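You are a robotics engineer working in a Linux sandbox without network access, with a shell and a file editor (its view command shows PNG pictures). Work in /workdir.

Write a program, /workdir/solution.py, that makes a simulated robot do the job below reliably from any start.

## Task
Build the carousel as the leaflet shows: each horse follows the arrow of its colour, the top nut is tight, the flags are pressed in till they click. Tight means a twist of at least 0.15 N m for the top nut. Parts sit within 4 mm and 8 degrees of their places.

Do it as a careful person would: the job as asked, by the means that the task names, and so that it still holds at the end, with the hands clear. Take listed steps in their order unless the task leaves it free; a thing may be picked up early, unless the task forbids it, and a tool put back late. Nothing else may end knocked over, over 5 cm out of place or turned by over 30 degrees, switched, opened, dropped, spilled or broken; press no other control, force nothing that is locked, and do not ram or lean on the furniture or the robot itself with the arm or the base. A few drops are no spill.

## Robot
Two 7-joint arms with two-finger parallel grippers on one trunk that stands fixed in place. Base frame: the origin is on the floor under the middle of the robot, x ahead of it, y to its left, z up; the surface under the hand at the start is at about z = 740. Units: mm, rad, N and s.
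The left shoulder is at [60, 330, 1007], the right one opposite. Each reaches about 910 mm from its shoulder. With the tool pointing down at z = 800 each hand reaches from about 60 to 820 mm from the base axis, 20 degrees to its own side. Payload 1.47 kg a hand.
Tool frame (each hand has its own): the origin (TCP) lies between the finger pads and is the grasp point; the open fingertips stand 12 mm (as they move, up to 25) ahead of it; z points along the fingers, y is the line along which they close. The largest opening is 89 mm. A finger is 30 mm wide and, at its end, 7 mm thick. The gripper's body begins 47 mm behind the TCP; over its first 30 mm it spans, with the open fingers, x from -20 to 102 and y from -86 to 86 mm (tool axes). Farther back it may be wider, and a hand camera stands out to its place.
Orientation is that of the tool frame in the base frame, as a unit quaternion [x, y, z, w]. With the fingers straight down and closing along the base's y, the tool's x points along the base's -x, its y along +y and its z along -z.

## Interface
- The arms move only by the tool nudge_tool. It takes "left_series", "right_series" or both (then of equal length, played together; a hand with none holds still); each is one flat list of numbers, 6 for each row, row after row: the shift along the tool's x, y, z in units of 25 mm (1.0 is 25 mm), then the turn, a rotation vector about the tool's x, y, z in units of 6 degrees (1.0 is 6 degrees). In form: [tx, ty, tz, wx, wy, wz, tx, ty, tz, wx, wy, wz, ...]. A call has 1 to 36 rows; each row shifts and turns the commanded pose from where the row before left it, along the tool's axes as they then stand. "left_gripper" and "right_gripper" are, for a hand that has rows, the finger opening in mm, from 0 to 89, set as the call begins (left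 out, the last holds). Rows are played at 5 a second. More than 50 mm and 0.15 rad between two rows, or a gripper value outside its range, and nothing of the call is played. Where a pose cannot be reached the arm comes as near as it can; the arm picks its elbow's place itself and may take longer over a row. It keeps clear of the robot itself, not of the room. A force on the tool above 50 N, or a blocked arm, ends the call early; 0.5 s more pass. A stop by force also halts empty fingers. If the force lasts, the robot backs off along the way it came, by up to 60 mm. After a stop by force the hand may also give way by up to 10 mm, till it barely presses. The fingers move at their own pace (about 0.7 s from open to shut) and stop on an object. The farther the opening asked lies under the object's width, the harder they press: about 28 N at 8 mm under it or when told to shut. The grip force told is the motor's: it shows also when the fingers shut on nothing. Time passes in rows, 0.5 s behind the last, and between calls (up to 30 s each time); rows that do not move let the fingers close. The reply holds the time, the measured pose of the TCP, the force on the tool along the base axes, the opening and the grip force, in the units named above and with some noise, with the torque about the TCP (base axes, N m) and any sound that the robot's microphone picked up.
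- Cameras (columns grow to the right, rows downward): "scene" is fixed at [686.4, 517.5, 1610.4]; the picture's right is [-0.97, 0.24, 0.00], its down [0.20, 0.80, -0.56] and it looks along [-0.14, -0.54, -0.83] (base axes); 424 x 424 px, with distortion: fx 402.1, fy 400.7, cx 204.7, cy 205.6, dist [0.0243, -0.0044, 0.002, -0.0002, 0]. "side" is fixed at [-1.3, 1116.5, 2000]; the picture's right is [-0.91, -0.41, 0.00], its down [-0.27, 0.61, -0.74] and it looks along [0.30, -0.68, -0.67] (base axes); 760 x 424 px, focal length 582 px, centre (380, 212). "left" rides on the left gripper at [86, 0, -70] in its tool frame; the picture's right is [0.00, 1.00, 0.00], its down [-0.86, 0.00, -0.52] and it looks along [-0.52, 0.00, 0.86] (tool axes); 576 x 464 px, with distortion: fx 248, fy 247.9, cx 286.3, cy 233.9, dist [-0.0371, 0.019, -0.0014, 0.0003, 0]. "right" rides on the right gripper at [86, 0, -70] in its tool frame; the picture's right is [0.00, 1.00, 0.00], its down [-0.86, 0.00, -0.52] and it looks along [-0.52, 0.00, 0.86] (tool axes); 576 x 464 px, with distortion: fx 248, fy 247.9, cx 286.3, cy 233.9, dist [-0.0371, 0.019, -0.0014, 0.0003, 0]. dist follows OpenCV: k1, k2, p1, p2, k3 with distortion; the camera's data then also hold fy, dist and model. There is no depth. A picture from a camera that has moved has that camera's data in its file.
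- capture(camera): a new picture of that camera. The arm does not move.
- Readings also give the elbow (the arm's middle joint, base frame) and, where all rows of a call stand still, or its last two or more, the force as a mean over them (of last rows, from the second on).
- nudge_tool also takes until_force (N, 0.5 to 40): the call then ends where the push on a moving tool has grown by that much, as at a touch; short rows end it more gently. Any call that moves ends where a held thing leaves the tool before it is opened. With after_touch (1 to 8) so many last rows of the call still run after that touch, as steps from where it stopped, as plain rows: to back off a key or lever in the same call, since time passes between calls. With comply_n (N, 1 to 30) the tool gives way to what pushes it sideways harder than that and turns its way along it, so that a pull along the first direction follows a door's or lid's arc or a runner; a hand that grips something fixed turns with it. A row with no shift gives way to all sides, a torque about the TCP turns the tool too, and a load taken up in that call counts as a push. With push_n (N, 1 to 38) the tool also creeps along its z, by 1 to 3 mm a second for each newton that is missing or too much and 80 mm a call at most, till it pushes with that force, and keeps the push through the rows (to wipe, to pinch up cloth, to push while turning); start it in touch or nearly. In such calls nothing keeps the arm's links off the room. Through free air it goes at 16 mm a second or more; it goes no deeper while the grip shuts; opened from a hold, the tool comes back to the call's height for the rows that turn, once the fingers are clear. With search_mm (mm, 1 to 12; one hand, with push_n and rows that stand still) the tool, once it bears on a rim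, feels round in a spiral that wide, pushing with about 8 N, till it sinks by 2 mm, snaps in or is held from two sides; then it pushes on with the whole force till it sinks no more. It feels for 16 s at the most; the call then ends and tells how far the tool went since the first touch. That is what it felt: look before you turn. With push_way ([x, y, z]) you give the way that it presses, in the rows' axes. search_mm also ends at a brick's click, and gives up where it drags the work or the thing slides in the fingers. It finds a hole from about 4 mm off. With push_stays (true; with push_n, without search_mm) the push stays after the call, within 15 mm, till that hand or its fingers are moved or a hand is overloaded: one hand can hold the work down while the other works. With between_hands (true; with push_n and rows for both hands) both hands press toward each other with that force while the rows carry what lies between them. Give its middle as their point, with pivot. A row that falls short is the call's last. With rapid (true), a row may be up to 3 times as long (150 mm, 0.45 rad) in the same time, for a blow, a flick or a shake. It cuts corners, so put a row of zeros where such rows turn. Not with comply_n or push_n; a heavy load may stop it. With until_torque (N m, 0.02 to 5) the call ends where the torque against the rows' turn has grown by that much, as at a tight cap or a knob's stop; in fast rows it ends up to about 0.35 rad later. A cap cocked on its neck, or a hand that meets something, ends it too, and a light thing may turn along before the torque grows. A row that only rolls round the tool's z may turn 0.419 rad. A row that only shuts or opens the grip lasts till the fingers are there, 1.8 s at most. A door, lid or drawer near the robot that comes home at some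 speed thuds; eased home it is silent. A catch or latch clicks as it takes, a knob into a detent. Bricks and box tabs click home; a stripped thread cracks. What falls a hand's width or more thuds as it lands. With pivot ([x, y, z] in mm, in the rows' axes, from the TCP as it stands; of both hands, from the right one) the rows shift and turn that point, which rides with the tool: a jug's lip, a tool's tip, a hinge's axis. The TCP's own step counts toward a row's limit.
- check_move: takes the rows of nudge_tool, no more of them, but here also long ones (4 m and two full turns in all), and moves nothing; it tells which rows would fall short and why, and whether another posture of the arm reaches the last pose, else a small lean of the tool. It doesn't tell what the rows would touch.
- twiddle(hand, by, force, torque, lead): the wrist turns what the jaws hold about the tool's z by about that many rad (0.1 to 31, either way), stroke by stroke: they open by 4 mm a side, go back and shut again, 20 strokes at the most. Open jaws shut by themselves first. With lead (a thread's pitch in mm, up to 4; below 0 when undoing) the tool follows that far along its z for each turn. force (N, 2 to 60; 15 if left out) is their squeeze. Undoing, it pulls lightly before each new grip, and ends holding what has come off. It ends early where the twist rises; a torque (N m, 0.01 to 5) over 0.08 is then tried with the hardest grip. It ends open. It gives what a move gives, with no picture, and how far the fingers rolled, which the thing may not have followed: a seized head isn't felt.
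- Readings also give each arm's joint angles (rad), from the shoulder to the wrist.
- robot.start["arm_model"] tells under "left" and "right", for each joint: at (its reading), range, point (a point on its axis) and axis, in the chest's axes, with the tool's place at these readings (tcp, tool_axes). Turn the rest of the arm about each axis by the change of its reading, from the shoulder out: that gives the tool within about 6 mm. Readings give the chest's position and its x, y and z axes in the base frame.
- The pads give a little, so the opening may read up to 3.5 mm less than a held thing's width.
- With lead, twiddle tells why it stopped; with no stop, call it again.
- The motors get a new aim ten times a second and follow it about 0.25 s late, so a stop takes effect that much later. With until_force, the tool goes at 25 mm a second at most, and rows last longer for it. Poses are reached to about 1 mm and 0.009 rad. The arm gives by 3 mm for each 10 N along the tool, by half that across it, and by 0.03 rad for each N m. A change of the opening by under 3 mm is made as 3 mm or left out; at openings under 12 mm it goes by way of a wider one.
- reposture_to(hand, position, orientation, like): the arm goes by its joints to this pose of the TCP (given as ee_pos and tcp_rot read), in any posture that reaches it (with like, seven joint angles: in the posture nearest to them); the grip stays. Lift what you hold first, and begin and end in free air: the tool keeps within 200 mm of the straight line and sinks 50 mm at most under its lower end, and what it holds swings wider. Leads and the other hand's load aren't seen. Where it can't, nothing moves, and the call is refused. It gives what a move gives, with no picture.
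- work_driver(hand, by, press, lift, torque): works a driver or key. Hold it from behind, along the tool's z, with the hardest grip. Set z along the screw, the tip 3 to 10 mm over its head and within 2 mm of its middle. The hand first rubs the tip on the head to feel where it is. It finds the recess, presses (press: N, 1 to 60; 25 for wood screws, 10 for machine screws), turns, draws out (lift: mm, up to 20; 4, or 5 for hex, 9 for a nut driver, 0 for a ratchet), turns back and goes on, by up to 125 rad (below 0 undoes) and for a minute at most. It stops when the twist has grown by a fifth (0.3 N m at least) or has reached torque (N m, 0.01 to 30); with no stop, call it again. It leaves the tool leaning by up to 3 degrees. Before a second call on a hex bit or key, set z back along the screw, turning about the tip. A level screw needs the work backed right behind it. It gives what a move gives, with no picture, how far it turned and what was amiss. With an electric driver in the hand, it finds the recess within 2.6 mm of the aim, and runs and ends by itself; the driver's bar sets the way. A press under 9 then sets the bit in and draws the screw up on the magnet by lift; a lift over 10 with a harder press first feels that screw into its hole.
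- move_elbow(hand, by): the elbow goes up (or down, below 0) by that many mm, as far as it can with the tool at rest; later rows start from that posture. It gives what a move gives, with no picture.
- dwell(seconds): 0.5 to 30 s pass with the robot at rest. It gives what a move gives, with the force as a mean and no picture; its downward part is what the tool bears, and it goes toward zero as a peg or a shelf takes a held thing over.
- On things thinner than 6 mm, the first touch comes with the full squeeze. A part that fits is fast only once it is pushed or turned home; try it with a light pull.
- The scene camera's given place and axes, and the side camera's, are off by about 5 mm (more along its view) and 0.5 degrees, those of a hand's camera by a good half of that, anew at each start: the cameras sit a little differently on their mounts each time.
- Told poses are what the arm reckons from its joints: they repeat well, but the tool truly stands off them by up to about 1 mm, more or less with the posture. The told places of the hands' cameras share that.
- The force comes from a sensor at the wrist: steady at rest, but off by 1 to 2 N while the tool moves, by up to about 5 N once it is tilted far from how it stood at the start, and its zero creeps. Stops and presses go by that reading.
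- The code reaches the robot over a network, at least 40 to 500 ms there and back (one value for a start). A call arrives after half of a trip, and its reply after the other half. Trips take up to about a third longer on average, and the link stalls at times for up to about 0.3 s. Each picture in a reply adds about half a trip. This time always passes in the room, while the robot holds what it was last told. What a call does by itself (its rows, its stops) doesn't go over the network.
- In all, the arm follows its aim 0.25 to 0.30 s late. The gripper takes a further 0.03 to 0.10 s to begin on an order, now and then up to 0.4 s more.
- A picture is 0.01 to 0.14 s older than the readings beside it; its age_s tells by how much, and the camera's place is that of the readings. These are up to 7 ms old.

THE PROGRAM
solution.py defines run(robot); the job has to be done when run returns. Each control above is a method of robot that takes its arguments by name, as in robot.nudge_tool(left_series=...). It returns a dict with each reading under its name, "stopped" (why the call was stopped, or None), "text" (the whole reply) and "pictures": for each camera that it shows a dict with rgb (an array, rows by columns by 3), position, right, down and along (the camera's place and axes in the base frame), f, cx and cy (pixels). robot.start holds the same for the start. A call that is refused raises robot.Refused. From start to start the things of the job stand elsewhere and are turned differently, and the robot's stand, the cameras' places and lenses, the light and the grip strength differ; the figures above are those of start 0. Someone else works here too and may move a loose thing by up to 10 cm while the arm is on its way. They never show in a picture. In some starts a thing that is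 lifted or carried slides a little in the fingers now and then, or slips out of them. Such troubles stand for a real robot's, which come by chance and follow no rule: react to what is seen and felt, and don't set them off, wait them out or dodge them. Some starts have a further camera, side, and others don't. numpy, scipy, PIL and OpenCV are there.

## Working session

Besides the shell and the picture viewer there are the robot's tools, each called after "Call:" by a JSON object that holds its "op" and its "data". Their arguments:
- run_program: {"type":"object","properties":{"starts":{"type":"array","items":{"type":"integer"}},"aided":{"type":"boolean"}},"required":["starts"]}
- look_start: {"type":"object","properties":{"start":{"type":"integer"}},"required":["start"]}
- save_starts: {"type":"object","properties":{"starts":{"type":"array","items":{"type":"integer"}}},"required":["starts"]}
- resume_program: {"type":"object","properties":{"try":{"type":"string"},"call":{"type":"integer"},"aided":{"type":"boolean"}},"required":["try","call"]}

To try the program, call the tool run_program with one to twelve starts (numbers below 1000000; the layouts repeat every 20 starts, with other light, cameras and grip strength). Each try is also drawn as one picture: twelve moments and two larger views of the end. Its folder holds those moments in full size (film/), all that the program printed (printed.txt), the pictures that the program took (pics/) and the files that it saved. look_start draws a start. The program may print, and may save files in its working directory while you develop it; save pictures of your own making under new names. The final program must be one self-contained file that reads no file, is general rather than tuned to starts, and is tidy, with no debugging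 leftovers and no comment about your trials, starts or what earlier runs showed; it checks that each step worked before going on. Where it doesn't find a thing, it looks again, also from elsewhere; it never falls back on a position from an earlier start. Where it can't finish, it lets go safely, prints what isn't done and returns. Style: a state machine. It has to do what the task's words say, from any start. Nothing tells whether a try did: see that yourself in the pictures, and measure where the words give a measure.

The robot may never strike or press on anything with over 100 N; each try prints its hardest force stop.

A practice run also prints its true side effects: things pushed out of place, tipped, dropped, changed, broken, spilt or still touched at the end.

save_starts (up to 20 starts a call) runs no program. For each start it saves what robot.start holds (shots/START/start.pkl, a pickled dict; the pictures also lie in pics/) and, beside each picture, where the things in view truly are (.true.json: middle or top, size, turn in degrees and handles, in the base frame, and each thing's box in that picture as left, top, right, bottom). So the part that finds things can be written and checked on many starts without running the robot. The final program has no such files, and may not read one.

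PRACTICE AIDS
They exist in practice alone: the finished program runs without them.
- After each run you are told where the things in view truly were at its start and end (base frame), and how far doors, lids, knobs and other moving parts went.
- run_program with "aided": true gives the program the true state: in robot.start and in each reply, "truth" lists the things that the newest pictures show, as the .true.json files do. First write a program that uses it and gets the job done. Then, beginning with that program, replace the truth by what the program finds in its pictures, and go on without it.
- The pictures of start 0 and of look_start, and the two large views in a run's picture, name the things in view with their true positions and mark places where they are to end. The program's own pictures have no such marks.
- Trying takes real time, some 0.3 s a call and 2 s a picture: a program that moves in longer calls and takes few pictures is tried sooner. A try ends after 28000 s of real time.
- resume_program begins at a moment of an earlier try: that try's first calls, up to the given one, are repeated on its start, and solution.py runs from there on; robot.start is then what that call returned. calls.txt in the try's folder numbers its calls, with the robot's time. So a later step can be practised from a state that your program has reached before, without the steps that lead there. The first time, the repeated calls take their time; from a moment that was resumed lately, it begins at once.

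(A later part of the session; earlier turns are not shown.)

View /workdir/runs/038_start137/film.png

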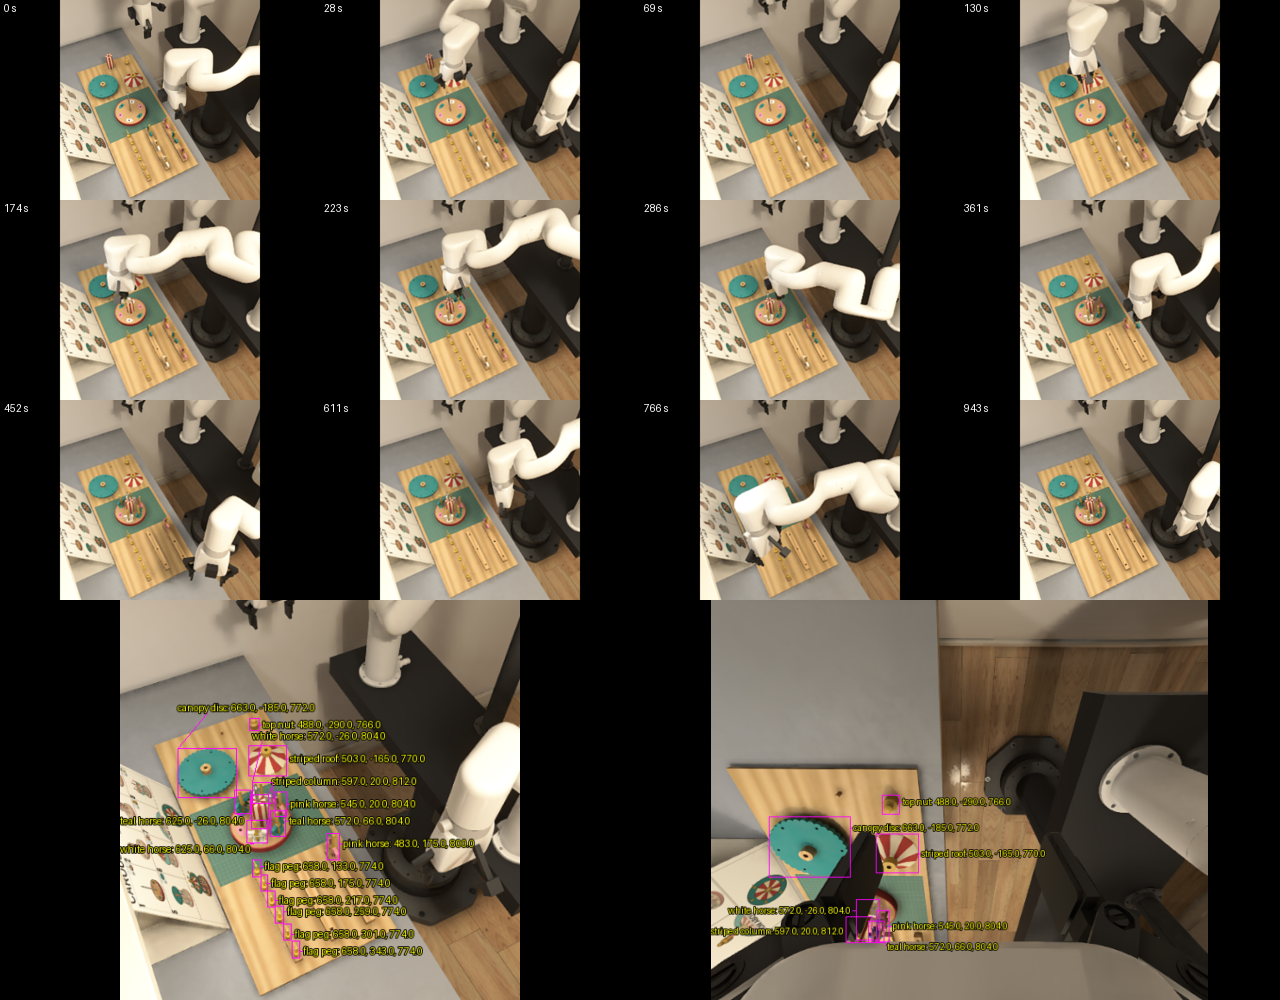

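View /workdir/runs/038_start135/film.png

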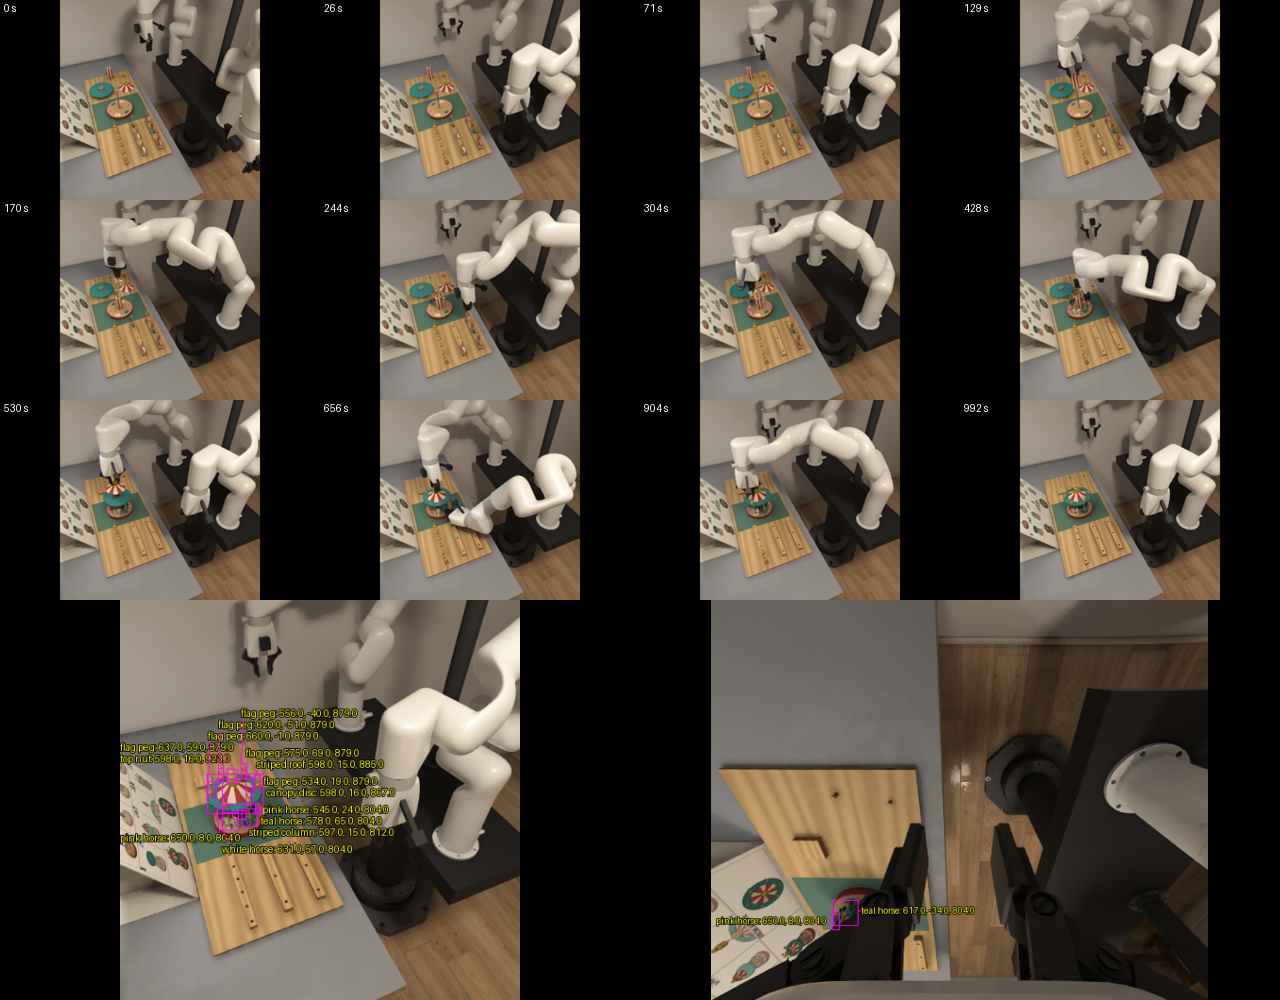

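```bash
cd /workdir && cat src/c_job.py
```

```text
# ---------------------------------------------------------------- the job

State = Enum("State", "CALIBRATE NEXT SURVEY APPROACH GRASP CARRY AIM INSERT TIGHTEN RELEASE CHECK "
                      "RECOVER PICK_UP SET_DOWN HAND_OVER DRAG FINISH")

TOUCH = 3.5
SNUG, FIRM = 0.18, 0.25
PITCH = 1.25
MIDWAY = (420.0, 0.0)
ASKEW = (2.5, 2.5, 2, 1.5, 1.5, 1)


class Step:
    """A part and its seat on the base.

    mouth is the height at which it first meets its mate, gap the height over that from which it is
    aimed, facing the camera's bearing against the part's x (None if any will do), and top the tool's
    height for carrying it over everything. home is where the part stood at first, felt tells that it
    was felt to go home, and missed lists pinches that failed."""

    def __init__(self, part, seat, mouth=BASE.ROD, gap=12.0, facing=None):
        self.part, self.seat, self.mouth, self.gap, self.facing = part, seat, mouth, gap, facing
        self.on_rod, self.top = facing is None, CRUISE if part in (NUT, FLAG) else HIGH
        self.arm = self.home = None
        self.tries, self.felt, self.missed = Counter(), False, []

    def count(self, action, limit):
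        """Counts a try at an action, and gives up beyond the limit."""
        self.tries[action] += 1
        if self.tries[action] > limit:
            raise Trouble(f"cannot {action} the {self.part.name}")
        return self.tries[action]


def leaflet(arrows):
    """The steps in the leaflet's order, for these arrows by their angle on the base."""
    ring = (240, 300, 0, 60, 120, 180)
    steps = [Step(COLUMN, frame())]
    for angle in ring:
        colour, way = arrows[angle]
        seat = frame(polar(BASE.RING, angle, -BASE.SOCKET), angle + 90 * way)
        steps.append(Step(HORSES[colour], seat, mouth=0.0, gap=33.0, facing=-90 * way))
    canopy = COLUMN.height + DISC.THICK
    steps += [Step(DISC, frame(COLUMN.height * UP)), Step(ROOF, frame(canopy * UP)),
              Step(NUT, frame((canopy + ROOF.height) * UP))]
    for angle in ring:
        seat = frame(polar(DISC.RING, angle, canopy - FLAG.PEG), -90)
        steps.append(Step(FLAG, seat, mouth=canopy, gap=14.0, facing=180))
    return steps


def spots(centre, reach, z, pitch):
    """Level grid points about a centre, listed block by block."""
    points = grid(reach, int(2 * reach / pitch) + 1) + np.r_[centre[:2], z]
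    return points[np.argsort(points[:, :2] // 36 @ [100, 1], kind="stable")]


def sightings(view, part, z, pitch=3.0):
    """Where a view shows a part standing at that height, best first."""
    ahead = view.eye + view.camera[:3, 2] * [120, 120, 0]
    points = spots(ahead, 260, z, pitch)
    points = points[view.faces(points + 0.5 * part.height * UP)]
    return search(view, part, points, part.least) if len(points) else []


class Job:
    """base is the carousel's pose, marker the part by which it is seen, loose the parts still to fit, and
    stands the racks that they came on. found is the pose of the part in work before it is gripped,
    taken how it lay in the tool's frame when it was gripped, and grip how it lies now. rights tells
    that a fallen part is held so that it can be stood up or passed on."""

    def __init__(self, robot):
        self.link = Link(robot)
        self.arms = [Arm(self.link, side) for side in ("right", "left")]
        self.base, self.marker = None, (BASE, frame())
        self.steps, self.done, self.loose, self.stands = None, [], {}, np.zeros((0, 3))
        self.found = self.taken = self.grip = self.rights = None

    def run(self, state=State.CALIBRATE):
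        try:
            while state is not State.FINISH:
                try:
                    state = getattr(self, state.name.lower())()
                except Slipped:
                    state = State.RECOVER
        except (Trouble, self.link.robot.Refused) as trouble:
            print("Stopped:", trouble)
            self.let_go()
        for arm in self.arms:
            arm.park()
        undone = ["the whole carousel"] if self.steps is None else [step.part.name for step in self.steps]
        print("Not done: " + ", ".join(undone) if undone else "The carousel is built.")

    # ------------------------------------------------------------ what the states share

    @property
    def step(self):
        return self.steps[0]

    @property
    def board(self):
        return self.base[2, 3] - BASE.HEIGHT

    @property
    def held(self):
        return self.arm.pose @ self.grip

    @property
    def height(self):
        """How far the lower end of the part in hand is over the platform."""
        return (self.held - self.base)[2, 3]

    def use(self, arm):
        self.other(arm).park()
        self.arm = arm

    def other(self, arm):
        return self.arms[1 - self.arms.index(arm)]

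    def nearest_arms(self, place):
        return sorted(self.arms, key=lambda arm: apart(place, arm.shoulder))

    def lookouts(self, attempt):
        """Poses from which the arm in use sees its half of the table; others at each attempt."""
        facing = (180, 240, 120, 0)[attempt % 4]
        for ahead, aside in ((520, 240), (650, 170)):
            middle = np.array([ahead, aside * self.arm.outward, 960])
            yield upright(middle + polar(25, facing), facing)

    def seat(self):
        """Where the part in hand belongs, in the nearest of the turns that are all the same."""
        seat = self.base @ self.step.seat
        off = yaw_of(self.held) - yaw_of(seat)
        period = self.step.part.period
        return seat @ frame(yaw=off - wrap(off, period) if period else off)

    def tool_for(self, height):
        """The tool's pose that holds the part over its seat, its end at that height over the platform."""
        return shifted(self.seat(), (height - self.step.seat[2, 3]) * UP) @ np.linalg.inv(self.grip)

    def check_hold(self):
        if self.arm.reading("opening") < 2:
            raise Slipped

    def locate(self, view):
        """Measures the carousel's pose anew. Tells whether the view allowed it."""
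        part, seat = self.marker
        expected = self.base @ seat
        doubt = (3, 3, 0, 0, 0, 2)
        pose, agreeing = fit(view, part.outline, expected, doubt)
        rough = [climb([view], part, expected, 12, 30)]
        if agreeing < 60:
            rough += search(view, part, spots(expected[:3, 3], 130, expected[2, 3], 5), part.least)[:1]
        guesses = [shifted(guess, 0, turn * UP) for _, guess in rough for turn in (0, -5, 5)]
        for guess in guesses + [shifted(expected, shift) for shift in grid(3, 2)]:
            other, count = fit(view, part.outline, guess, doubt)
            if count > agreeing + 5:
                pose, agreeing = other, count
        if agreeing < 35:
            return False
        turn = wrap(yaw_of(pose) - yaw_of(expected), part.period)
        self.base = frame(pose[:3, 3], yaw_of(expected) + turn) @ np.linalg.inv(seat)
        return True

    def locate_from_elsewhere(self):
        """Turns the camera to other sides till it shows the carousel, and comes back."""
        start = self.arm.aim
        for turn in (70, -70, 180):
            self.arm.sweep(shifted(start, 0, turn * UP))
            if self.locate(self.arm.look()):
                break
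        else:
            raise Trouble("the carousel is not to be seen")
        self.arm.sweep(start)

    def measure_grip(self, view):
        """Measures how the part lies in the fingers, where it may have slid or, if it is a horse, gone askew."""
        def moved(slide, swing=0):
            return pinch @ turned((0, swing, 0)) @ frame((0, 0, slide + 12 - FINGERS)) @ self.taken

        part, tool = self.step.part, self.arm.pose
        pinch, roll = tool @ frame((0, 0, FINGERS - 12)), 0.5 if part.slender else 3 * bool(part.period)
        guesses = [(1, moved(0), (1, 1, 0.3, 0.7, 0.7, roll))]
        guesses += [(0.88, moved(slide), (1, 1, 1.5, 0.7, 0.7, roll)) for slide in range(4, 24, 4)]
        if isinstance(part, Horse):
            guesses += [(0.85, moved(*way), ASKEW) for way in product(range(-6, 24, 6), (0, -3.5, 3.5, -7, 7))]
            guesses += [(0.9, self.held, ASKEW)]
        best = 10
        for trust, guess, doubt in guesses:
            pose, agreeing = fit(view, part.outline, guess, doubt, pivot=pinch[:3, 3])
            if trust * agreeing > best:
                best, self.grip = trust * agreeing, np.linalg.inv(tool) @ pose

    def held_backward(self, view):
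        """Tells whether the part in hand is a horse that looks the other way than it was thought to."""
        part = self.step.part
        if not isinstance(part, Horse):
            return False
        forward, backward = (fit(view, part.outline, self.held @ frame(yaw=turn), ASKEW)[1] for turn in (0, 180))
        return backward > forward + 4

    def sight(self, view, near, swing=180):
        """The pose of the step's part at or about a place, or None."""
        part = self.step.part
        value, pose = climb([view], part, near, 10, swing)
        if value < part.least:
            others = search(view, part, spots(near[:3, 3], 120, near[2, 3], 3), part.least)
            others = [other for _, other in others if apart(other, self.base) > BASE.RADIUS
                      and all(apart(other, twin) > 15 for twin in self.loose[part])]
            if not others:
                return None
            pose = others[0]
        doubt = (1, 1, 0, 0, 0, 5 * bool(swing)) if part.slender else (2, 2, 0.5, 0, 0, 5 * bool(part.period))
        return fit(view, part.outline, pose, doubt)[0]

    def tool_at(self, pose):
        """The tool's pose for taking the step's part where it stands."""
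        part = self.step.part
        if self.step.on_rod:
            facing = -90 * self.step.arm.outward
            if part is COLUMN:
                facing += wrap(yaw_of(pose) + 7.5 - facing, 15)
        else:
            facing = yaw_of(pose) + self.step.facing
        return upright(apply(pose, (part.lead, 0, part.hold)), facing)

    def hover_at(self, pose):
        """The tool's pose for sighting the step's part; a flag is seen from its broad side."""
        part = self.step.part
        hover = shifted(self.tool_at(pose), (part.height + FINGERS - part.hold + 18) * UP)
        if part is FLAG:
            ahead = bearing(pose[:3, 3] - self.step.arm.shoulder)
            hover = upright(hover[:3, 3], ahead + wrap(yaw_of(pose) + 90 - ahead, 180))
        return hover

    def detour(self, start, end):
        """Points that lead round the carousel's rod instead of over it."""
        axis = self.base[:3, 3]
        radius, begin = 45.0, bearing(start - axis)
        turn = wrap(bearing(end - axis) - begin)
        first, last = (np.degrees(np.arccos(min(1, radius / apart(point, axis)))) for point in (start, end))
        return [np.r_[(axis + polar(radius, begin + np.sign(turn) * angle))[:2], end[2]]
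                for angle in np.arange(first, abs(turn) - last, 20)]

    def book(self, pose):
        """Counts the step as done, with its part at that pose."""
        step = self.steps.pop(0)
        self.done.append(step)
        if step.part is DISC:
            self.marker = DISC, np.linalg.inv(self.base) @ pose
            for later in self.steps:
                if later.part is FLAG:
                    later.seat = self.marker[1] @ np.linalg.inv(step.seat) @ later.seat
        return State.NEXT

    def let_go(self):
        """Sets a part that is still in hand down where it came from, and clears the fingers."""
        arm = self.arm
        with suppress(Slipped, self.link.robot.Refused):
            if self.grip is not None and arm.reading("opening") > 2:
                home = self.found @ np.linalg.inv(self.grip)
                if arm.travel(shifted(home, 60 * UP), top=self.step.top):
                    arm.move(home, pace=5, until_force=TOUCH)
            arm.grip(min(89, arm.reading("opening") + 12))
            arm.lift(40, pace=10)

    # ------------------------------------------------------------ what the states share when a part has gone astray

    def surroundings(self):
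        """The parts that are where they should be, each with its pose."""
        return ([(BASE, self.base)] + [(step.part, self.base @ step.seat) for step in self.done]
                + [(part, pose) for part, poses in self.loose.items() for pose in poses])

    def relief(self, floor, margin=2.0):
        points = [apply(pose, part.points) for part, pose in self.surroundings()]
        return Relief(np.concatenate(points + [self.stands]), min(floor, self.board), margin)

    def hunt(self, place):
        """The pose of the step's part, looked for about a place and then to either side of it, or None."""
        def look_over(middle, **options):
            self.use(self.nearest_arms(middle)[0])
            self.arm.rise()
            self.arm.grip(89)
            for view in self.arm.look_round(middle, CRUISE - 5, **options):
                hull.add(view, middle)

        for aside in (0, 170, -170):
            hull, middle = Hull(self.step.part, self.surroundings()), np.array([place[0], place[1] + aside, self.board])
            look_over(middle)
            share, pose = hull.find(middle, [arm.shoulder for arm in self.arms])
            if share > 0.42:
                look_over(apply(pose, hull.middle), turn=40, wider=60)
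                share, pose = hull.refine(pose, either_end=True)
            if share > 0.5:
                return pose
        return None

    def settled(self, pose):
        """The pose of the step's part, set onto what bears it where the views cannot tell it from that."""
        step, pose = self.step, trued(self.step.part, pose)
        bottom, seat = lowest(step.part, pose), self.base @ step.seat
        rises = [(at - pose)[2, 3] for at in (step.home, seat) if standing(pose) and apart(pose, at) < 5]
        rises = rises or [-self.relief(self.board).room(pose, step.part.points), self.board - bottom, TABLE - bottom]
        rise = min(rises, key=abs)
        return shifted(pose, rise * UP) if abs(rise) < (12 if standing(pose) else 4.5) else pose

    def ready(self, pose):
        """Tells whether the step's part can be taken at that pose as from its rack."""
        arm, tool = self.step.arm, self.tool_at(pose)
        return (standing(pose) and apart(tool, arm.shoulder) < SPAN + 35 * self.seated(pose)
                and self.relief(pose[2, 3]).room(tool, hand(self.step.part.width + 14)) > 1 and arm.reaches(tool))

    def seated(self, pose):
        """Tells whether the step's part is on its seat; the nut may be anywhere on its thread."""
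        seat, play = self.base @ self.step.seat, 16.5 if self.step.part is NUT else 4.5
        return standing(pose) and apart(pose, seat) < 4.5 and abs((pose - seat)[2, 3]) < play

    def can_fit(self, arm):
        """Tells whether an arm could bring the step's part down onto its seat."""
< truncated lines 323-499 >
...tate.NEXT

    def approach(self):
        """Goes over the part and sights it from close by."""
        self.use(self.step.arm)
        arm, pose = self.arm, self.found
        for _ in range(5):
            hover = self.hover_at(pose)
            if apart(hover, arm.aim) < 30 and abs(wrap(yaw_of(hover) - yaw_of(arm.aim))) < 30:
                arm.sweep(hover)
            elif not arm.travel(hover, opening=self.step.part.width + 14):
                break
            pose = self.sight(arm.look(), pose)
            if pose is None:
                break
            better = self.hover_at(pose)
            if apart(better, hover) < 5 and abs(wrap(yaw_of(better) - yaw_of(hover))) < 15:
                self.found = pose
                return State.GRASP
        return State.RECOVER

    def grasp(self):
        step, arm = self.step, self.arm
        part, attempt = step.part, step.count("take", 10)
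        level, tool = arm.aim[2, 3], self.tool_at(self.found)
        arm.sweep(shifted(tool, (level - tool[2, 3]) * UP), opening=part.width + 14)
        pose = None if arm.move(tool, pace=5, until_force=6) else self.sight(arm.look(), self.found, 0)
        if pose is not None and apart(pose, self.found) < 4:
            if apart(self.tool_at(pose), arm.pose) > 0.8:
                arm.move(shifted(tool, (pose - self.found)[:3, 3]))
            if abs(arm.grip(0) - part.width) < min(3.5, part.width - 2):
                self.grip = np.linalg.inv(arm.pose) @ pose
                self.grip[1, 3] = 0
                if not step.on_rod:
                    self.grip[:3, :3] = upright((0, 0, 0), step.facing)[:3, :3].T
                self.taken, step.felt = self.grip.copy(), False
                if part is NUT and self.seated(pose):
                    return State.TIGHTEN
                arm.lift(32, pace=8)
                return State.CARRY
            arm.grip(part.width + 14)
        arm.lift(level - arm.aim[2, 3])
        return State.APPROACH if attempt % 2 else State.RECOVER

    def carry(self):
        """Brings the part over its seat, clear of all that stands on the way."""
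        step, arm = self.step, self.arm
        step.count("carry", 10)
        tallest = step.seat[2, 3] + step.part.height if not step.on_rod else step.mouth
        for clearance in (15, 10) if step.part is FLAG else (30, 20, 12):
            high = self.tool_for(tallest + clearance) @ frame((-55 * step.on_rod, 0, 0))
            if arm.posture(high) is not None:
                break
        arm.lift((high - arm.aim)[2, 3])
        self.check_hold()
        arm.sweep(high, by=[] if step.on_rod else self.detour(arm.aim[:3, 3], high[:3, 3]))
        if apart(arm.pose, high) > 25:
            return State.CARRY
        before, view = self.base, arm.look()
        self.check_hold()
        self.measure_grip(view)
        if self.held_backward(view):
            self.grip, self.rights = self.grip @ frame(yaw=180), False
            return State.SET_DOWN
        if not self.locate(view):
            self.locate_from_elsewhere()
        return State.AIM if apart(before, self.base) < 8 else State.CARRY

    def aim(self):
        """Sights the part against its seat from close over it, till a new look changes nothing."""
        step, arm = self.step, self.arm
        for _ in range(3):
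            if arm.move(self.tool_for(step.mouth + step.gap), pace=5, until_force=TOUCH):
                return State.CARRY
            before, view = self.base, arm.look()
            self.check_hold()
            self.locate(view)
            self.measure_grip(view)
            if apart(before, self.base) > 8:
                return State.CARRY
            if np.linalg.norm((self.tool_for(step.mouth + step.gap) - arm.pose)[:3, 3] * [1, 1, 0.3]) < 1.5:
                break
        return State.INSERT

    def insert(self):
        """Lowers the part till it touches. Further tries spiral outward from the aim."""
        step, arm = self.step, self.arm
        part, attempt = step.part, step.count("fit", 16)
        end = {NUT: step.mouth - 5, COLUMN: BASE.ROD + 9 - PALM - self.grip[2, 3]}.get(part, step.seat[2, 3])
        above = shifted(self.tool_for(step.mouth + 3), polar(0.75 * np.sqrt(attempt - 1), 137.5 * attempt))
        if not arm.move(above, pace=5, until_force=TOUCH):
            arm.trim(above, self.grip[:3, 3])
            pace, force = (5, TOUCH) if step.on_rod else (3, 2 * TOUCH)
            arm.lift(end - step.mouth - 6, pace=pace, until_force=force)
        self.check_hold()
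        early = self.height - step.mouth
        if early > 2:
            self.taken[2, 3] = self.grip[2, 3] = self.grip[2, 3] + early
        elif self.gone_home():
            return State.TIGHTEN if part is NUT else State.RELEASE
        arm.lift(step.mouth + step.gap - self.height, pace=10)
        return State.AIM if attempt % 4 else State.CARRY

    def gone_home(self):
        """Tells whether the part has entered its mate. Where it stands on a rim, it feels for the hole."""
        step, arm, touched = self.step, self.arm, self.height
        if step.part is ROOF and step.seat[2, 3] + 6 < touched < step.mouth - 10:
            arm.press(10, search_mm=2)
        if step.on_rod:
            return touched < step.mouth - (3 if step.part is NUT else 10)
        if step.part is not FLAG:
            if touched > step.seat[2, 3] + 2:
                arm.press(10, search_mm=3)
            self.measure_grip(arm.look())
            return self.height < 0.5 * step.seat[2, 3]
        if "snap" in arm.press(14, rows=10):
            return True
        told = arm.press(26, search_mm=3)
        if "it sank" in told and "snap" not in told:
            return "snap" in arm.press(34, rows=15) or self.height < touched - 6
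        return "snap" in told

    def pin(self, arm):
        """Presses the platform's edge to the mat with the other hand's shut fingers. Gives the way back."""
        angle = yaw_of(self.base) + 60 * round((120 * arm.outward - yaw_of(self.base)) / 60)
        sideways = upright((0, 0, 0), angle + 180) @ turned((0, 72, 0))

        def corner_at(radius, height):
            return frame(self.base[:3, 3] + polar(radius, angle, height)) @ sideways @ frame((15, 0, -FINGERS))

        way = [corner_at(190, 130), corner_at(110, 10), corner_at(70.5, 10)]
        arm.grip(6)
        if not arm.jump(way[0]) or arm.move(way[1], pace=25) or arm.move(way[2], pace=5, until_force=4):
            raise Trouble("the other hand does not get to the base")
        arm.move(corner_at(70.5, -8), pace=2, until_force=3)
        arm.press(15, rows=10, push_way=(-UP @ sideways[:3, :3]).tolist(), push_stays=True)
        return way[::-1]

    def draw_up(self, zero):
        """Turns the nut on in short steps. Tells whether it then holds the twist."""
        twist = 0.0
        for _ in range(8):
            if twist > FIRM or self.arm.roll_room(1) < 8:
                break
            self.arm.screw(8, spin=4)
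            twist = self.arm.reading("moment")[2] - zero
        return twist > SNUG

    def tighten(self):
        """Runs the nut down in long strokes of the wrist, while the other hand holds the base."""
        arm, helper = self.arm, self.other(self.arm)
        centre, lowest = apply(self.held, NUT.hold * UP), (self.base @ self.step.seat)[2, 3] + NUT.hold
        arm.aim, zero = arm.pose, arm.reading("moment")[2]
        way_back = self.pin(helper)
        try:
            for _ in range(16):
                angle = arm.roll_room(1)
                sink = np.clip(centre[2] - lowest, 0, PITCH * angle / 360)
                if arm.screw(angle, sink, until_torque=SNUG) and self.draw_up(zero):
                    return State.RELEASE
                centre[2] -= sink
                arm.grip(NUT.width + 14)
                arm.screw(-arm.roll_room(-1))
                arm.aim = arm.pose
                arm.move(upright(centre, yaw_of(arm.aim)))
                if abs(arm.grip(0) - NUT.width) > 3.5:
                    raise Slipped
            self.grip = None
            raise Trouble("the top nut does not get tight")
        finally:
            helper.aim = helper.pose
            helper.lift(12, pace=4)
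            helper.move(*way_back[1:], pace=20)
            helper.jump(helper.home)

    def release(self):
        part, arm = self.step.part, self.arm
        arm.grip(part.width + 11)
        arm.lift(part.height + FINGERS - part.hold + 25 + (60 if part is COLUMN else 0), pace=15)
        self.grip, self.step.felt = None, True
        return State.CHECK

    def check(self):
        """Looks whether the part sits where it belongs; if in doubt, from another side too."""
        step, arm = self.step, self.arm
        for attempt in range(3):
            if attempt:
                arm.sweep(arm.above(shifted(arm.aim, 0, 50 * arm.outward * UP)))
            view = arm.look()
            self.locate(view)
            seat = self.base @ step.seat
            value, pose = climb([view], step.part, seat, 6, 12)
            if value > 0.7 * step.part.least and apart(pose, seat) < 4.5:
                break
        else:
            return State.RECOVER
        if step.part is DISC:
            pose = max((fit(view, DISC.outline, guess, (1, 1, 1, 0, 0, 3)) for guess in (seat, pose)),
                       key=lambda result: result[1])[0]
        if step.part is NUT:
            disc = self.base @ self.marker[1]
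            roof = climb([view], ROOF, disc @ frame(DISC.THICK * UP), 3, 30)[1]
            roof = fit(view, ROOF.outline, roof, (1, 1, 0.5, 0, 0, 3))[0]
            self.marker = Canopy(np.linalg.inv(disc) @ roof), self.marker[1]
        return self.book(pose)

    def recover(self):
        """Looks for a part that is not where it should be, and chooses the way to get it back."""
        step, part = self.step, self.step.part
        step.count("get back", 12)
        self.grip = None
        pose = self.hunt(self.arm.pose[:3, 3])
        if pose is None:
            return State.SURVEY
        if step.home is None:
            step.home, step.arm = frame(pose[:3, 3]), self.nearest_arms(pose)[0]
        self.found, seat = self.settled(pose), self.base @ step.seat
        if self.seated(self.found):
            true = part not in (NUT, FLAG) and abs(wrap(yaw_of(pose) - yaw_of(seat), part.period)) < 5
            if step.felt or true or part is COLUMN:
                return self.book(seat)
        return State.APPROACH if self.ready(self.found) else State.PICK_UP

    def pick_up(self):
        """Takes a part that has fallen over, or stands where it cannot be taken as from its rack."""
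        step = self.step
        pinch = None if step.missed[1:] else self.plan_pinch(self.found) or self.plan_pinch(self.found, rough=True)
        if pinch is None:
            return State.DRAG
        arm = pinch.arm
        self.use(arm)
        step.missed.append(pinch.tool)
        back = [shifted(pinch.tool, shift) for shift in (12 * pinch.way, 30 * pinch.way, 30 * pinch.way + 80 * UP)]
        if not arm.travel(back[2], opening=pinch.opening):
            return State.PICK_UP
        floor = min(lowest(step.part, self.found), self.board)
        grazing = apply(pinch.tool, hand(pinch.opening))[:, 2].min() < floor + 3
        if not arm.move(back[1], back[0], pace=8, until_force=TOUCH):
            if arm.move(shifted(pinch.tool, -12 * grazing * pinch.way), pace=2, until_force=2.5):
                arm.lift(0.8)
        if (arm.pose - pinch.tool)[2, 3] < 12 and 2 < arm.grip(0) < pinch.width + 3.5:
            self.grip = np.linalg.inv(pinch.tool) @ self.found
            self.rights = pinch.rights and arm.reading("opening") > pinch.width - 3.5
            step.felt, step.missed = False, []
            arm.move(*back[1:], pace=8)
            return State.HAND_OVER if self.rights and step.part.slender else State.SET_DOWN
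        arm.grip(pinch.opening)
        arm.move(*back[1:], pace=15)
        return State.RECOVER

    def set_down(self):
        """Stands the part on a free place. From a pinch that does not allow it, lays it there instead."""
        arm = self.arm
        self.check_hold()
        for tool in self.lay_downs():
            hang = max(pose[2, 3] - lowest(self.step.part, pose @ self.grip) for pose in (arm.aim, tool))
            if arm.travel(shifted(tool, 110 * UP), top=min(CRUISE + max(hang - 30, 0), self.step.top)):
                break
        else:
            raise Trouble(f"there is no room to set the {self.step.part.name} down")
        if not arm.lift(-98, pace=8, until_force=TOUCH):
            arm.lift(-22, pace=2, until_force=2.5)
        arm.grip(min(89, arm.reading("opening") + 15))
        arm.move(arm.aim @ frame(-45 * UP), pace=10)
        arm.lift(90)
        return State.RECOVER

    def hand_over(self):
        """Passes a part that is too slender to be stood up to the other hand, which then fits it."""
        giver, taker, width = self.arm, self.other(self.arm), self.step.part.width
        grip, self.rights = np.linalg.inv(self.tool_at(frame(2 * UP))), False
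        if not any(giver.travel(tool) for tool in self.meetings(grip)):
            return State.SET_DOWN
        self.check_hold()
        other = giver.pose @ self.grip @ np.linalg.inv(grip)
        if taker.travel(other @ frame(-60 * UP)):
            if not taker.move(other, pace=5, opening=24, until_force=TOUCH) and 2 < taker.grip(0) < width + 3.5:
                giver.grip(26)
                giver.move(giver.aim @ frame(-120 * UP), pace=15)
                self.use(taker)
                self.found, self.grip, self.taken = self.step.home, grip, grip.copy()
                return State.CARRY
            taker.grip(24)
            taker.move(other @ frame(-90 * UP), pace=15)
        self.use(giver)
        return State.SET_DOWN

    def drag(self):
        """Moves a part that the fingers cannot straddle into the open, before or under their shut tips."""
        self.step.missed = []
        for tool, shift, arm in self.drags(self.step.count("draw out", 8) - 1):
            self.use(arm)
            if arm.travel(shifted(tool, 110 * UP), opening=0):
                break
        else:
            raise Trouble(f"the {self.step.part.name} lies where the fingers do not get at it")
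        if not arm.lift(-90, pace=8, until_force=TOUCH) and arm.lift(-40, pace=2, until_force=2.5):
            tip, heights = apply(arm.pose, hand(0))[:, 2].min(), apply(self.found, self.step.part.points)[:, 2]
            if tip < min(heights.min(), self.board) + 3:
                arm.lift(2.5)
                arm.move(shifted(arm.aim, shift), pace=3, until_force=4)
            elif tip < heights.max() + 5:
                down = (-UP @ tool[:3, :3]).tolist()
                arm.move(shifted(arm.aim, shift), pace=3, push_n=3, push_way=down, until_force=6)
        arm.aim = arm.pose
        arm.lift(110, pace=15)
        return State.RECOVER


def run(robot):
    Job(robot).run()
```

```bash
cd /workdir && sed -n 322,500p src/c_job.py
```

```text
        """Tells whether an arm could bring the step's part down onto its seat."""
        tool = self.tool_at(self.base @ self.step.seat)
        over = shifted(tool, (self.step.part.height + 20) * UP)
        return arm is self.step.arm or (arm.reaches(tool) and arm.posture(over) is not None)

    def plan_pinch(self, pose, rough=False):
        """The best way to take the step's part at a pose, squarely or roughly, or None."""
        step, floor = self.step, lowest(self.step.part, pose)
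        turns, margin = (level_turns(pose), 1) if rough else (square_turns(step.part, pose), 2)
        for pinch in pinches(step.part, pose, turns, self.relief(floor, margin), self.relief(floor, 7)):
            if all(np.abs((pinch.tool - other) * [1, 1, 1, 0.02]).max() > 0.15 for other in step.missed):
                arms = [arm for arm in self.nearest_arms(pose) if arm.reaches(pinch.tool, step.top)]
                apt = [arm for arm in arms if not step.part.slender or self.can_fit(self.other(arm))]
                if arms:
                    return pinch._replace(arm=(apt or arms)[0], rights=pinch.rights and bool(apt))
        return None

    def meetings(self, grip):
        """The tool's poses for offering the part in hand to that grip of the other hand, low over a free place."""
        giver, taker, relief = self.arm, self.other(self.arm), self.relief(self.board, 15)
        side = np.sign(self.grip[0, 2])
        places = self.relief(self.board, 7).clearings(self.base)[:8] + [np.r_[MIDWAY, self.board]]
        for place, height, turn in product(places, (150, 210), (0, 20, -20, 40, -40)):
            tool = upright(place + height * UP, 90 * side * taker.outward + turn) @ turned((0, 60 * side, 0))
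            other = tool @ self.grip @ np.linalg.inv(grip)
            roomy = min(relief.room(pose, hand(26)) for pose in (tool, other)) > 20
            if roomy and giver.reaches(tool) and taker.reaches(other):
                yield tool

    def lay_downs(self):
        """The tool's poses that stand the part in hand on a free place, or lay it ready for that, or just leave it."""
        part, arm, relief = self.step.part, self.arm, self.relief(self.board, 7)
        angle = np.degrees(np.arctan2(self.grip[0, 2], -self.grip[2, 2]))
        level = angle - np.copysign(90, angle)
        wanted = [level] if part.slender else [angle, level] if self.rights else [level, angle]
        tilts = [(tilt, True) for tilt in wanted if abs(tilt) < 62] + [(np.clip(wanted[0], -40, 40), False)]
        places = [self.step.home[:3, 3]] * (part in (DISC, ROOF)) + relief.clearings(arm.aim)[:10]
        turns = sorted(range(-165, 181, 30), key=lambda turn: abs(abs(turn) - 80))
        for (tilt, exact), place, turn in product(tilts, places, turns):
            tool = upright((0, 0, 0), bearing(place - arm.shoulder) + turn * arm.outward) @ turned((0, tilt, 0))
            pose = tool @ self.grip
            shift = place - np.r_[apply(pose, part.height / 2 * UP)[:2], lowest(part, pose)]
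            tool, pose = shifted(tool, shift), shifted(pose, shift)
            slack = 0.8 * part.foot if exact else 15
            roomy = relief.room(tool, hand(part.width + 14)) > -slack and relief.room(pose, part.points) > -2
            if roomy and arm.reaches(tool, self.step.top) and (not exact or self.handy(pose)):
                yield tool

    def handy(self, pose):
        """Tells whether one more grip would do to right the step's part from that pose."""
        if standing(pose):
            return self.ready(pose)
        pinch = self.plan_pinch(pose)
        return pinch is not None and pinch.rights

    def drags(self, attempt):
        """The tool's poses behind or on the part, each with a shift that draws it into the open and an arm for it."""
        part, relief = self.step.part, self.relief(lowest(self.step.part, self.found))
        points = apply(self.found, part.points)
        shifts = [polar(length, heading) for length, heading in product((30, 60, 110, 170), range(0, 360, 10))]
        shifts.sort(key=lambda shift: -relief.gain(points, shift))
        heights = (part.points[:, 2].mean(), 0.8 * part.height, 0.15 * part.height)
        corners = [turned((0, tilt, 0)) @ frame((13 * np.sign(tilt), 0, -FINGERS)) for tilt in (0, 25, -25, 45)]
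        edges = [turned((roll, 0, 0)) @ frame((x, -roll / 8, -FINGERS)) for roll in (40, -40) for x in (11, -11)]
        shifts = np.roll(shifts[:40], -3 * attempt, 0)
        for leans, shift, height, behind in product((corners, edges), shifts, heights, (13, 0)):
            near = points[np.hypot(*(points - apply(self.found, height * UP)).T[:2]) < 6]
            start, back = near[near[:, 2] > near[:, 2].max() - 1].mean(0), polar(behind, bearing(-shift))
            if behind:
                start = np.r_[(start + back)[:2], relief.floor + 3]
            path = line(0 * shift, shift - back, int(np.linalg.norm(shift) / 10) + 2)
            for lean, facing in product(leans, range(0, 360, 30)):
                tool = upright(start, facing) @ lean
                if all(relief.room(shifted(tool, step), hand(0)) > 0 for step in path):
                    for arm in self.nearest_arms(start):
                        if arm.reaches(tool) and arm.reaches(shifted(tool, path[-1])):
                            yield tool, path[-1], arm

    # ------------------------------------------------------------ the states

    def calibrate(self):
        """Each camera circles the base, to find its own seat, the base and the arrows."""
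        for _ in range(3):
            self.base = None
            views = [self.circle(arm) for arm in self.arms]
            if all(views):
                break
        else:
            raise Trouble("the views of the base do not agree")
        pose = self.base
        arrows = {angle: BASE.arrow(views[-1], pose, angle) for angle in range(0, 360, 60)}
        front = min((angle for angle in arrows if arrows[angle][0] == "pink"),
                    key=lambda angle: abs(wrap(yaw_of(pose) + angle)), default=0)
        self.base = pose @ frame(yaw=front)
        self.steps = leaflet({angle: arrows[(angle + front) % 360] for angle in arrows})
        return State.NEXT

    def circle(self, arm):
        """Takes four views of the base and fits the arm's camera to them. Gives them if they agree."""
        self.use(arm)
        rough = self.find_base() if self.base is None else self.base
        arm.aim, arm.offset = shifted(arm.aim, arm.offset), np.zeros(3)
        views, poses = [], []
        for view in arm.look_round(rough[:3, 3]):
            value, pose = climb([view], BASE, rough, 15, 15)
            if value < BASE.least:
                return None
            if not views:
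                arm.cast = view.cast_at(apply(pose, arc(66, 0, 0, 175, 10)))
            views.append(view)
            poses.append(fit(view, BASE.outline, pose, (5, 5, 5, 0, 0, 3))[0])
        if len(views) < 3:
            return None
        mount, pose, error = calibrate(views, poses)
        if self.base is None:
            self.base = pose
        offset = (pose - self.base)[:3, 3]
        if error > 0.4 or np.linalg.norm(offset) > 6:
            return None
        arm.mount, arm.offset, arm.aim = mount, offset, shifted(arm.aim, -offset)
        for view in views:
            view.remount(mount, -offset)
        return views

    def find_base(self):
        for attempt in range(3):
            middle = upright((540, 60 * self.arm.outward, 985), 180)
            for pose in ([] if attempt else [middle]) + list(self.lookouts(attempt)):
                self.arm.travel(pose)
                seen = sightings(self.arm.look(), BASE, TABLE + 28, 6)
                if seen:
                    return seen[0][1]
        raise Trouble("the base is not to be seen")

    def next(self):
        """Chooses the nearest of the step's parts, and the arm for it."""
        if not self.steps:
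            return State.FINISH
        step, poses = self.step, self.loose.get(self.step.part)
        if not poses:
            return State.SURVEY
        poses.sort(key=lambda pose: apart(pose, self.base))
        self.found = step.home = poses.pop(0)
        step.arm = self.nearest_arms(step.home)[0]
        return State.APPROACH

    def survey(self):
        """Looks the table over for the parts that are still to be fitted. One that stays unseen may have fallen."""
        attempt = self.step.count("find", 4) - 1
        views = []
        for arm in sorted(self.arms, key=lambda arm: arm is not self.arm):
            self.use(arm)
            for pose in self.lookouts(attempt):
                arm.travel(pose)
                views.append(arm.look())
        wanted = [step.part for step in self.steps]
        taken, self.loose = [(BASE.RADIUS, self.base)], {}
        for part in (DISC, ROOF, COLUMN, HORSES["pink"], HORSES["teal"], NUT, HORSES["white"], FLAG):
            if part not in wanted:
                continue
            rated = []
            for view in views:
                for _, pose in sightings(view, part, self.board + part.rest):
                    if all(apart(pose, other) > 12 for _, other in rated):
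                        middle = pose[:3, 3] + 0.5 * part.height * UP
                        seeing = [view] + [other for other in views if other is not view and other.faces(middle)
                                           and apart(other.eye, pose) < 260]
                        pose = climb(seeing, part, pose, 3, 180)[1]
                        rated.append((np.mean([score(other, part, pose) for other in seeing]), pose))
            self.loose[part] = []
            for value, pose in sorted(rated, key=lambda item: -item[0]):
                free = all(apart(pose, other) > radius + 0.5 * part.radius for radius, other in taken)
                if free and value > 0.8 * part.least and len(self.loose[part]) < wanted.count(part):
                    self.loose[part].append(pose)
                    taken.append((part.radius, pose))
        if not len(self.stands) and any(self.loose.values()):
            self.stands = stands([(part, pose) for part, poses in self.loose.items() for pose in poses])
        return State.RECOVER if attempt and not self.loose[self.step.part] else State.NEXT
```

```bash
cd /workdir && sed -n 1,130p src/a_vision.py; grep -n "arrow" -i src/*.py
```

```text
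"""Builds the toy carousel: column, six horses, canopy disc, roof, top nut, six flags.

Lengths are in mm, angles in degrees, forces in N. A pose is a 4 x 4 matrix in the base frame.
"""
from collections import Counter, namedtuple
from contextlib import suppress
from enum import Enum
from functools import cached_property, lru_cache
from itertools import product

import cv2
import numpy as np
from scipy.optimize import least_squares
from scipy.spatial.transform import Rotation

TABLE = 740.0
UP = np.array([0.0, 0.0, 1.0])


# ---------------------------------------------------------------- geometry

def frame(origin=(0, 0, 0), yaw=0.0):
    pose = np.eye(4)
    pose[:3, :3] = Rotation.from_euler("z", yaw, degrees=True).as_matrix()
    pose[:3, 3] = origin
    return pose


def turned(vector):
    """A pure turn, given as a rotation vector in degrees."""
    pose = np.eye(4)
    pose[:3, :3] = Rotation.from_rotvec(np.radians(vector)).as_matrix()
    return pose


def shifted(pose, shift, turn=(0, 0, 0)):
    """The pose shifted, and turned about its own origin, along the base axes."""
    moved = turned(turn) @ pose
    moved[:3, 3] = pose[:3, 3] + shift
    return moved


def apply(pose, points):
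    return np.asarray(points, float) @ pose[:3, :3].T + pose[:3, 3]


def yaw_of(pose):
    return bearing(pose[:3, 0])


def lean_of(pose):
    return float(np.degrees(np.arccos(np.clip(abs(pose[2, 2]), 0, 1))))


def wrap(angle, period=360.0):
    return (angle + period / 2) % period - period / 2


def bearing(vector):
    return float(np.degrees(np.arctan2(vector[1], vector[0])))


def apart(a, b):
    """The level distance between two poses or points."""
    a, b = (np.asarray(c)[:2, 3] if np.ndim(c) == 2 else np.asarray(c)[:2] for c in (a, b))
    return float(np.linalg.norm(a - b))


def polar(radius, angle, z=0.0):
    radius, angle, z = np.broadcast_arrays(radius, np.radians(angle), z)
    return np.stack([radius * np.cos(angle), radius * np.sin(angle), z], -1).astype(float)


def line(a, b, count):
    return np.linspace(np.asarray(a, float), np.asarray(b, float), count)


def ramp(value, low, high):
    return np.clip((value - low) / (high - low), 0, 1)


# ---------------------------------------------------------------- pictures

WOOD = np.array([0.24, -0.39])
PAINTS = ("pink", "white", "teal")


def chroma(rgb):
    """log(red / green) and log(blue / green): the colour without its brightness."""
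    logs = np.log(cv2.GaussianBlur(rgb, (0, 0), 0.7) + 4)
    return logs[..., [0, 2]] - logs[..., [1]]


def camera_axes(picture):
    return np.stack([picture[name] for name in ("right", "down", "along")], 1)


class View:
    """A picture with its camera, corrected by the camera's true seat on its mount."""

    def __init__(self, picture, mount, cast):
        self.rgb = picture["rgb"].astype(np.float32)
        self.linear = (self.rgb / 255) ** 2.2
        self.focal = np.array([picture["f"], picture.get("fy", picture["f"])])
        self.middle = np.array([picture["cx"], picture["cy"]])
        self.dist = np.array(picture.get("dist", np.zeros(5)), float)
        self.told = frame(picture["position"])
        self.told[:3, :3] = camera_axes(picture)
        self.remount(mount)
        self.maps = self._colour_maps(cast)

    def remount(self, mount, shift=(0, 0, 0)):
        self.camera = frame(shift) @ self.told @ frame(mount[:3]) @ turned(mount[3:])
        self.eye = self.camera[:3, 3]

    def _colour_maps(self, cast):
        u, v = np.moveaxis(chroma(self.rgb) - cast.astype(np.float32), 2, 0)
        light = cv2.GaussianBlur(self.rgb.max(2), (0, 0), 0.7)
        light /= np.percentile(light, 90)
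        lit = ramp(light, 0.12, 0.22)
        rough = cv2.medianBlur(self.rgb.astype(np.uint8), 21).astype(np.float32)
        contrast = np.linalg.norm(self.rgb - rough, axis=2) / (np.linalg.norm(rough, axis=2) + 20)
        maps = {
            "teal": ramp(u, -0.30, -0.52) * ramp(light, 0.06, 0.12),
            "mat": ramp(u, 0.0, -0.12) * ramp(u, -0.50, -0.36) * lit,
            "white": ramp(v, -0.38, -0.24) * ramp(u, -0.14, -0.04) * ramp(u, 0.36, 0.24)
            * ramp(light, 0.28, 0.42),
            "pink": ramp(v, -0.22, -0.08) * ramp(u, 0.25, 0.38) * ramp(u, 0.88, 0.72) * lit,
            "red": ramp(u, 0.45, 0.75) * ramp(v, 0.02, -0.08) * ramp(v, -0.7, -0.5) * lit,
            "wood": ramp(v, -0.26, -0.34) * ramp(v, -0.78, -0.62) * ramp(u, 0.0, 0.1)
src/a_vision.py:315:    def arrow(self, views, pose, angle):
src/a_vision.py:316:        """The colour of the arrow at a socket, and 1 if it points anticlockwise, else -1."""
src/c_job.py:37:def leaflet(arrows):
src/c_job.py:38:    """The steps in the leaflet's order, for these arrows by their angle on the base."""
src/c_job.py:42:        colour, way = arrows[angle]
src/c_job.py:403:        """Each camera circles the base, to find its own seat, the base and the arrows."""
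src/c_job.py:412:        arrows = {angle: BASE.arrow(views[-1], pose, angle) for angle in range(0, 360, 60)}
src/c_job.py:413:        front = min((angle for angle in arrows if arrows[angle][0] == "pink"),
src/c_job.py:416:        self.steps = leaflet({angle: arrows[(angle + front) % 360] for angle in arrows})
```

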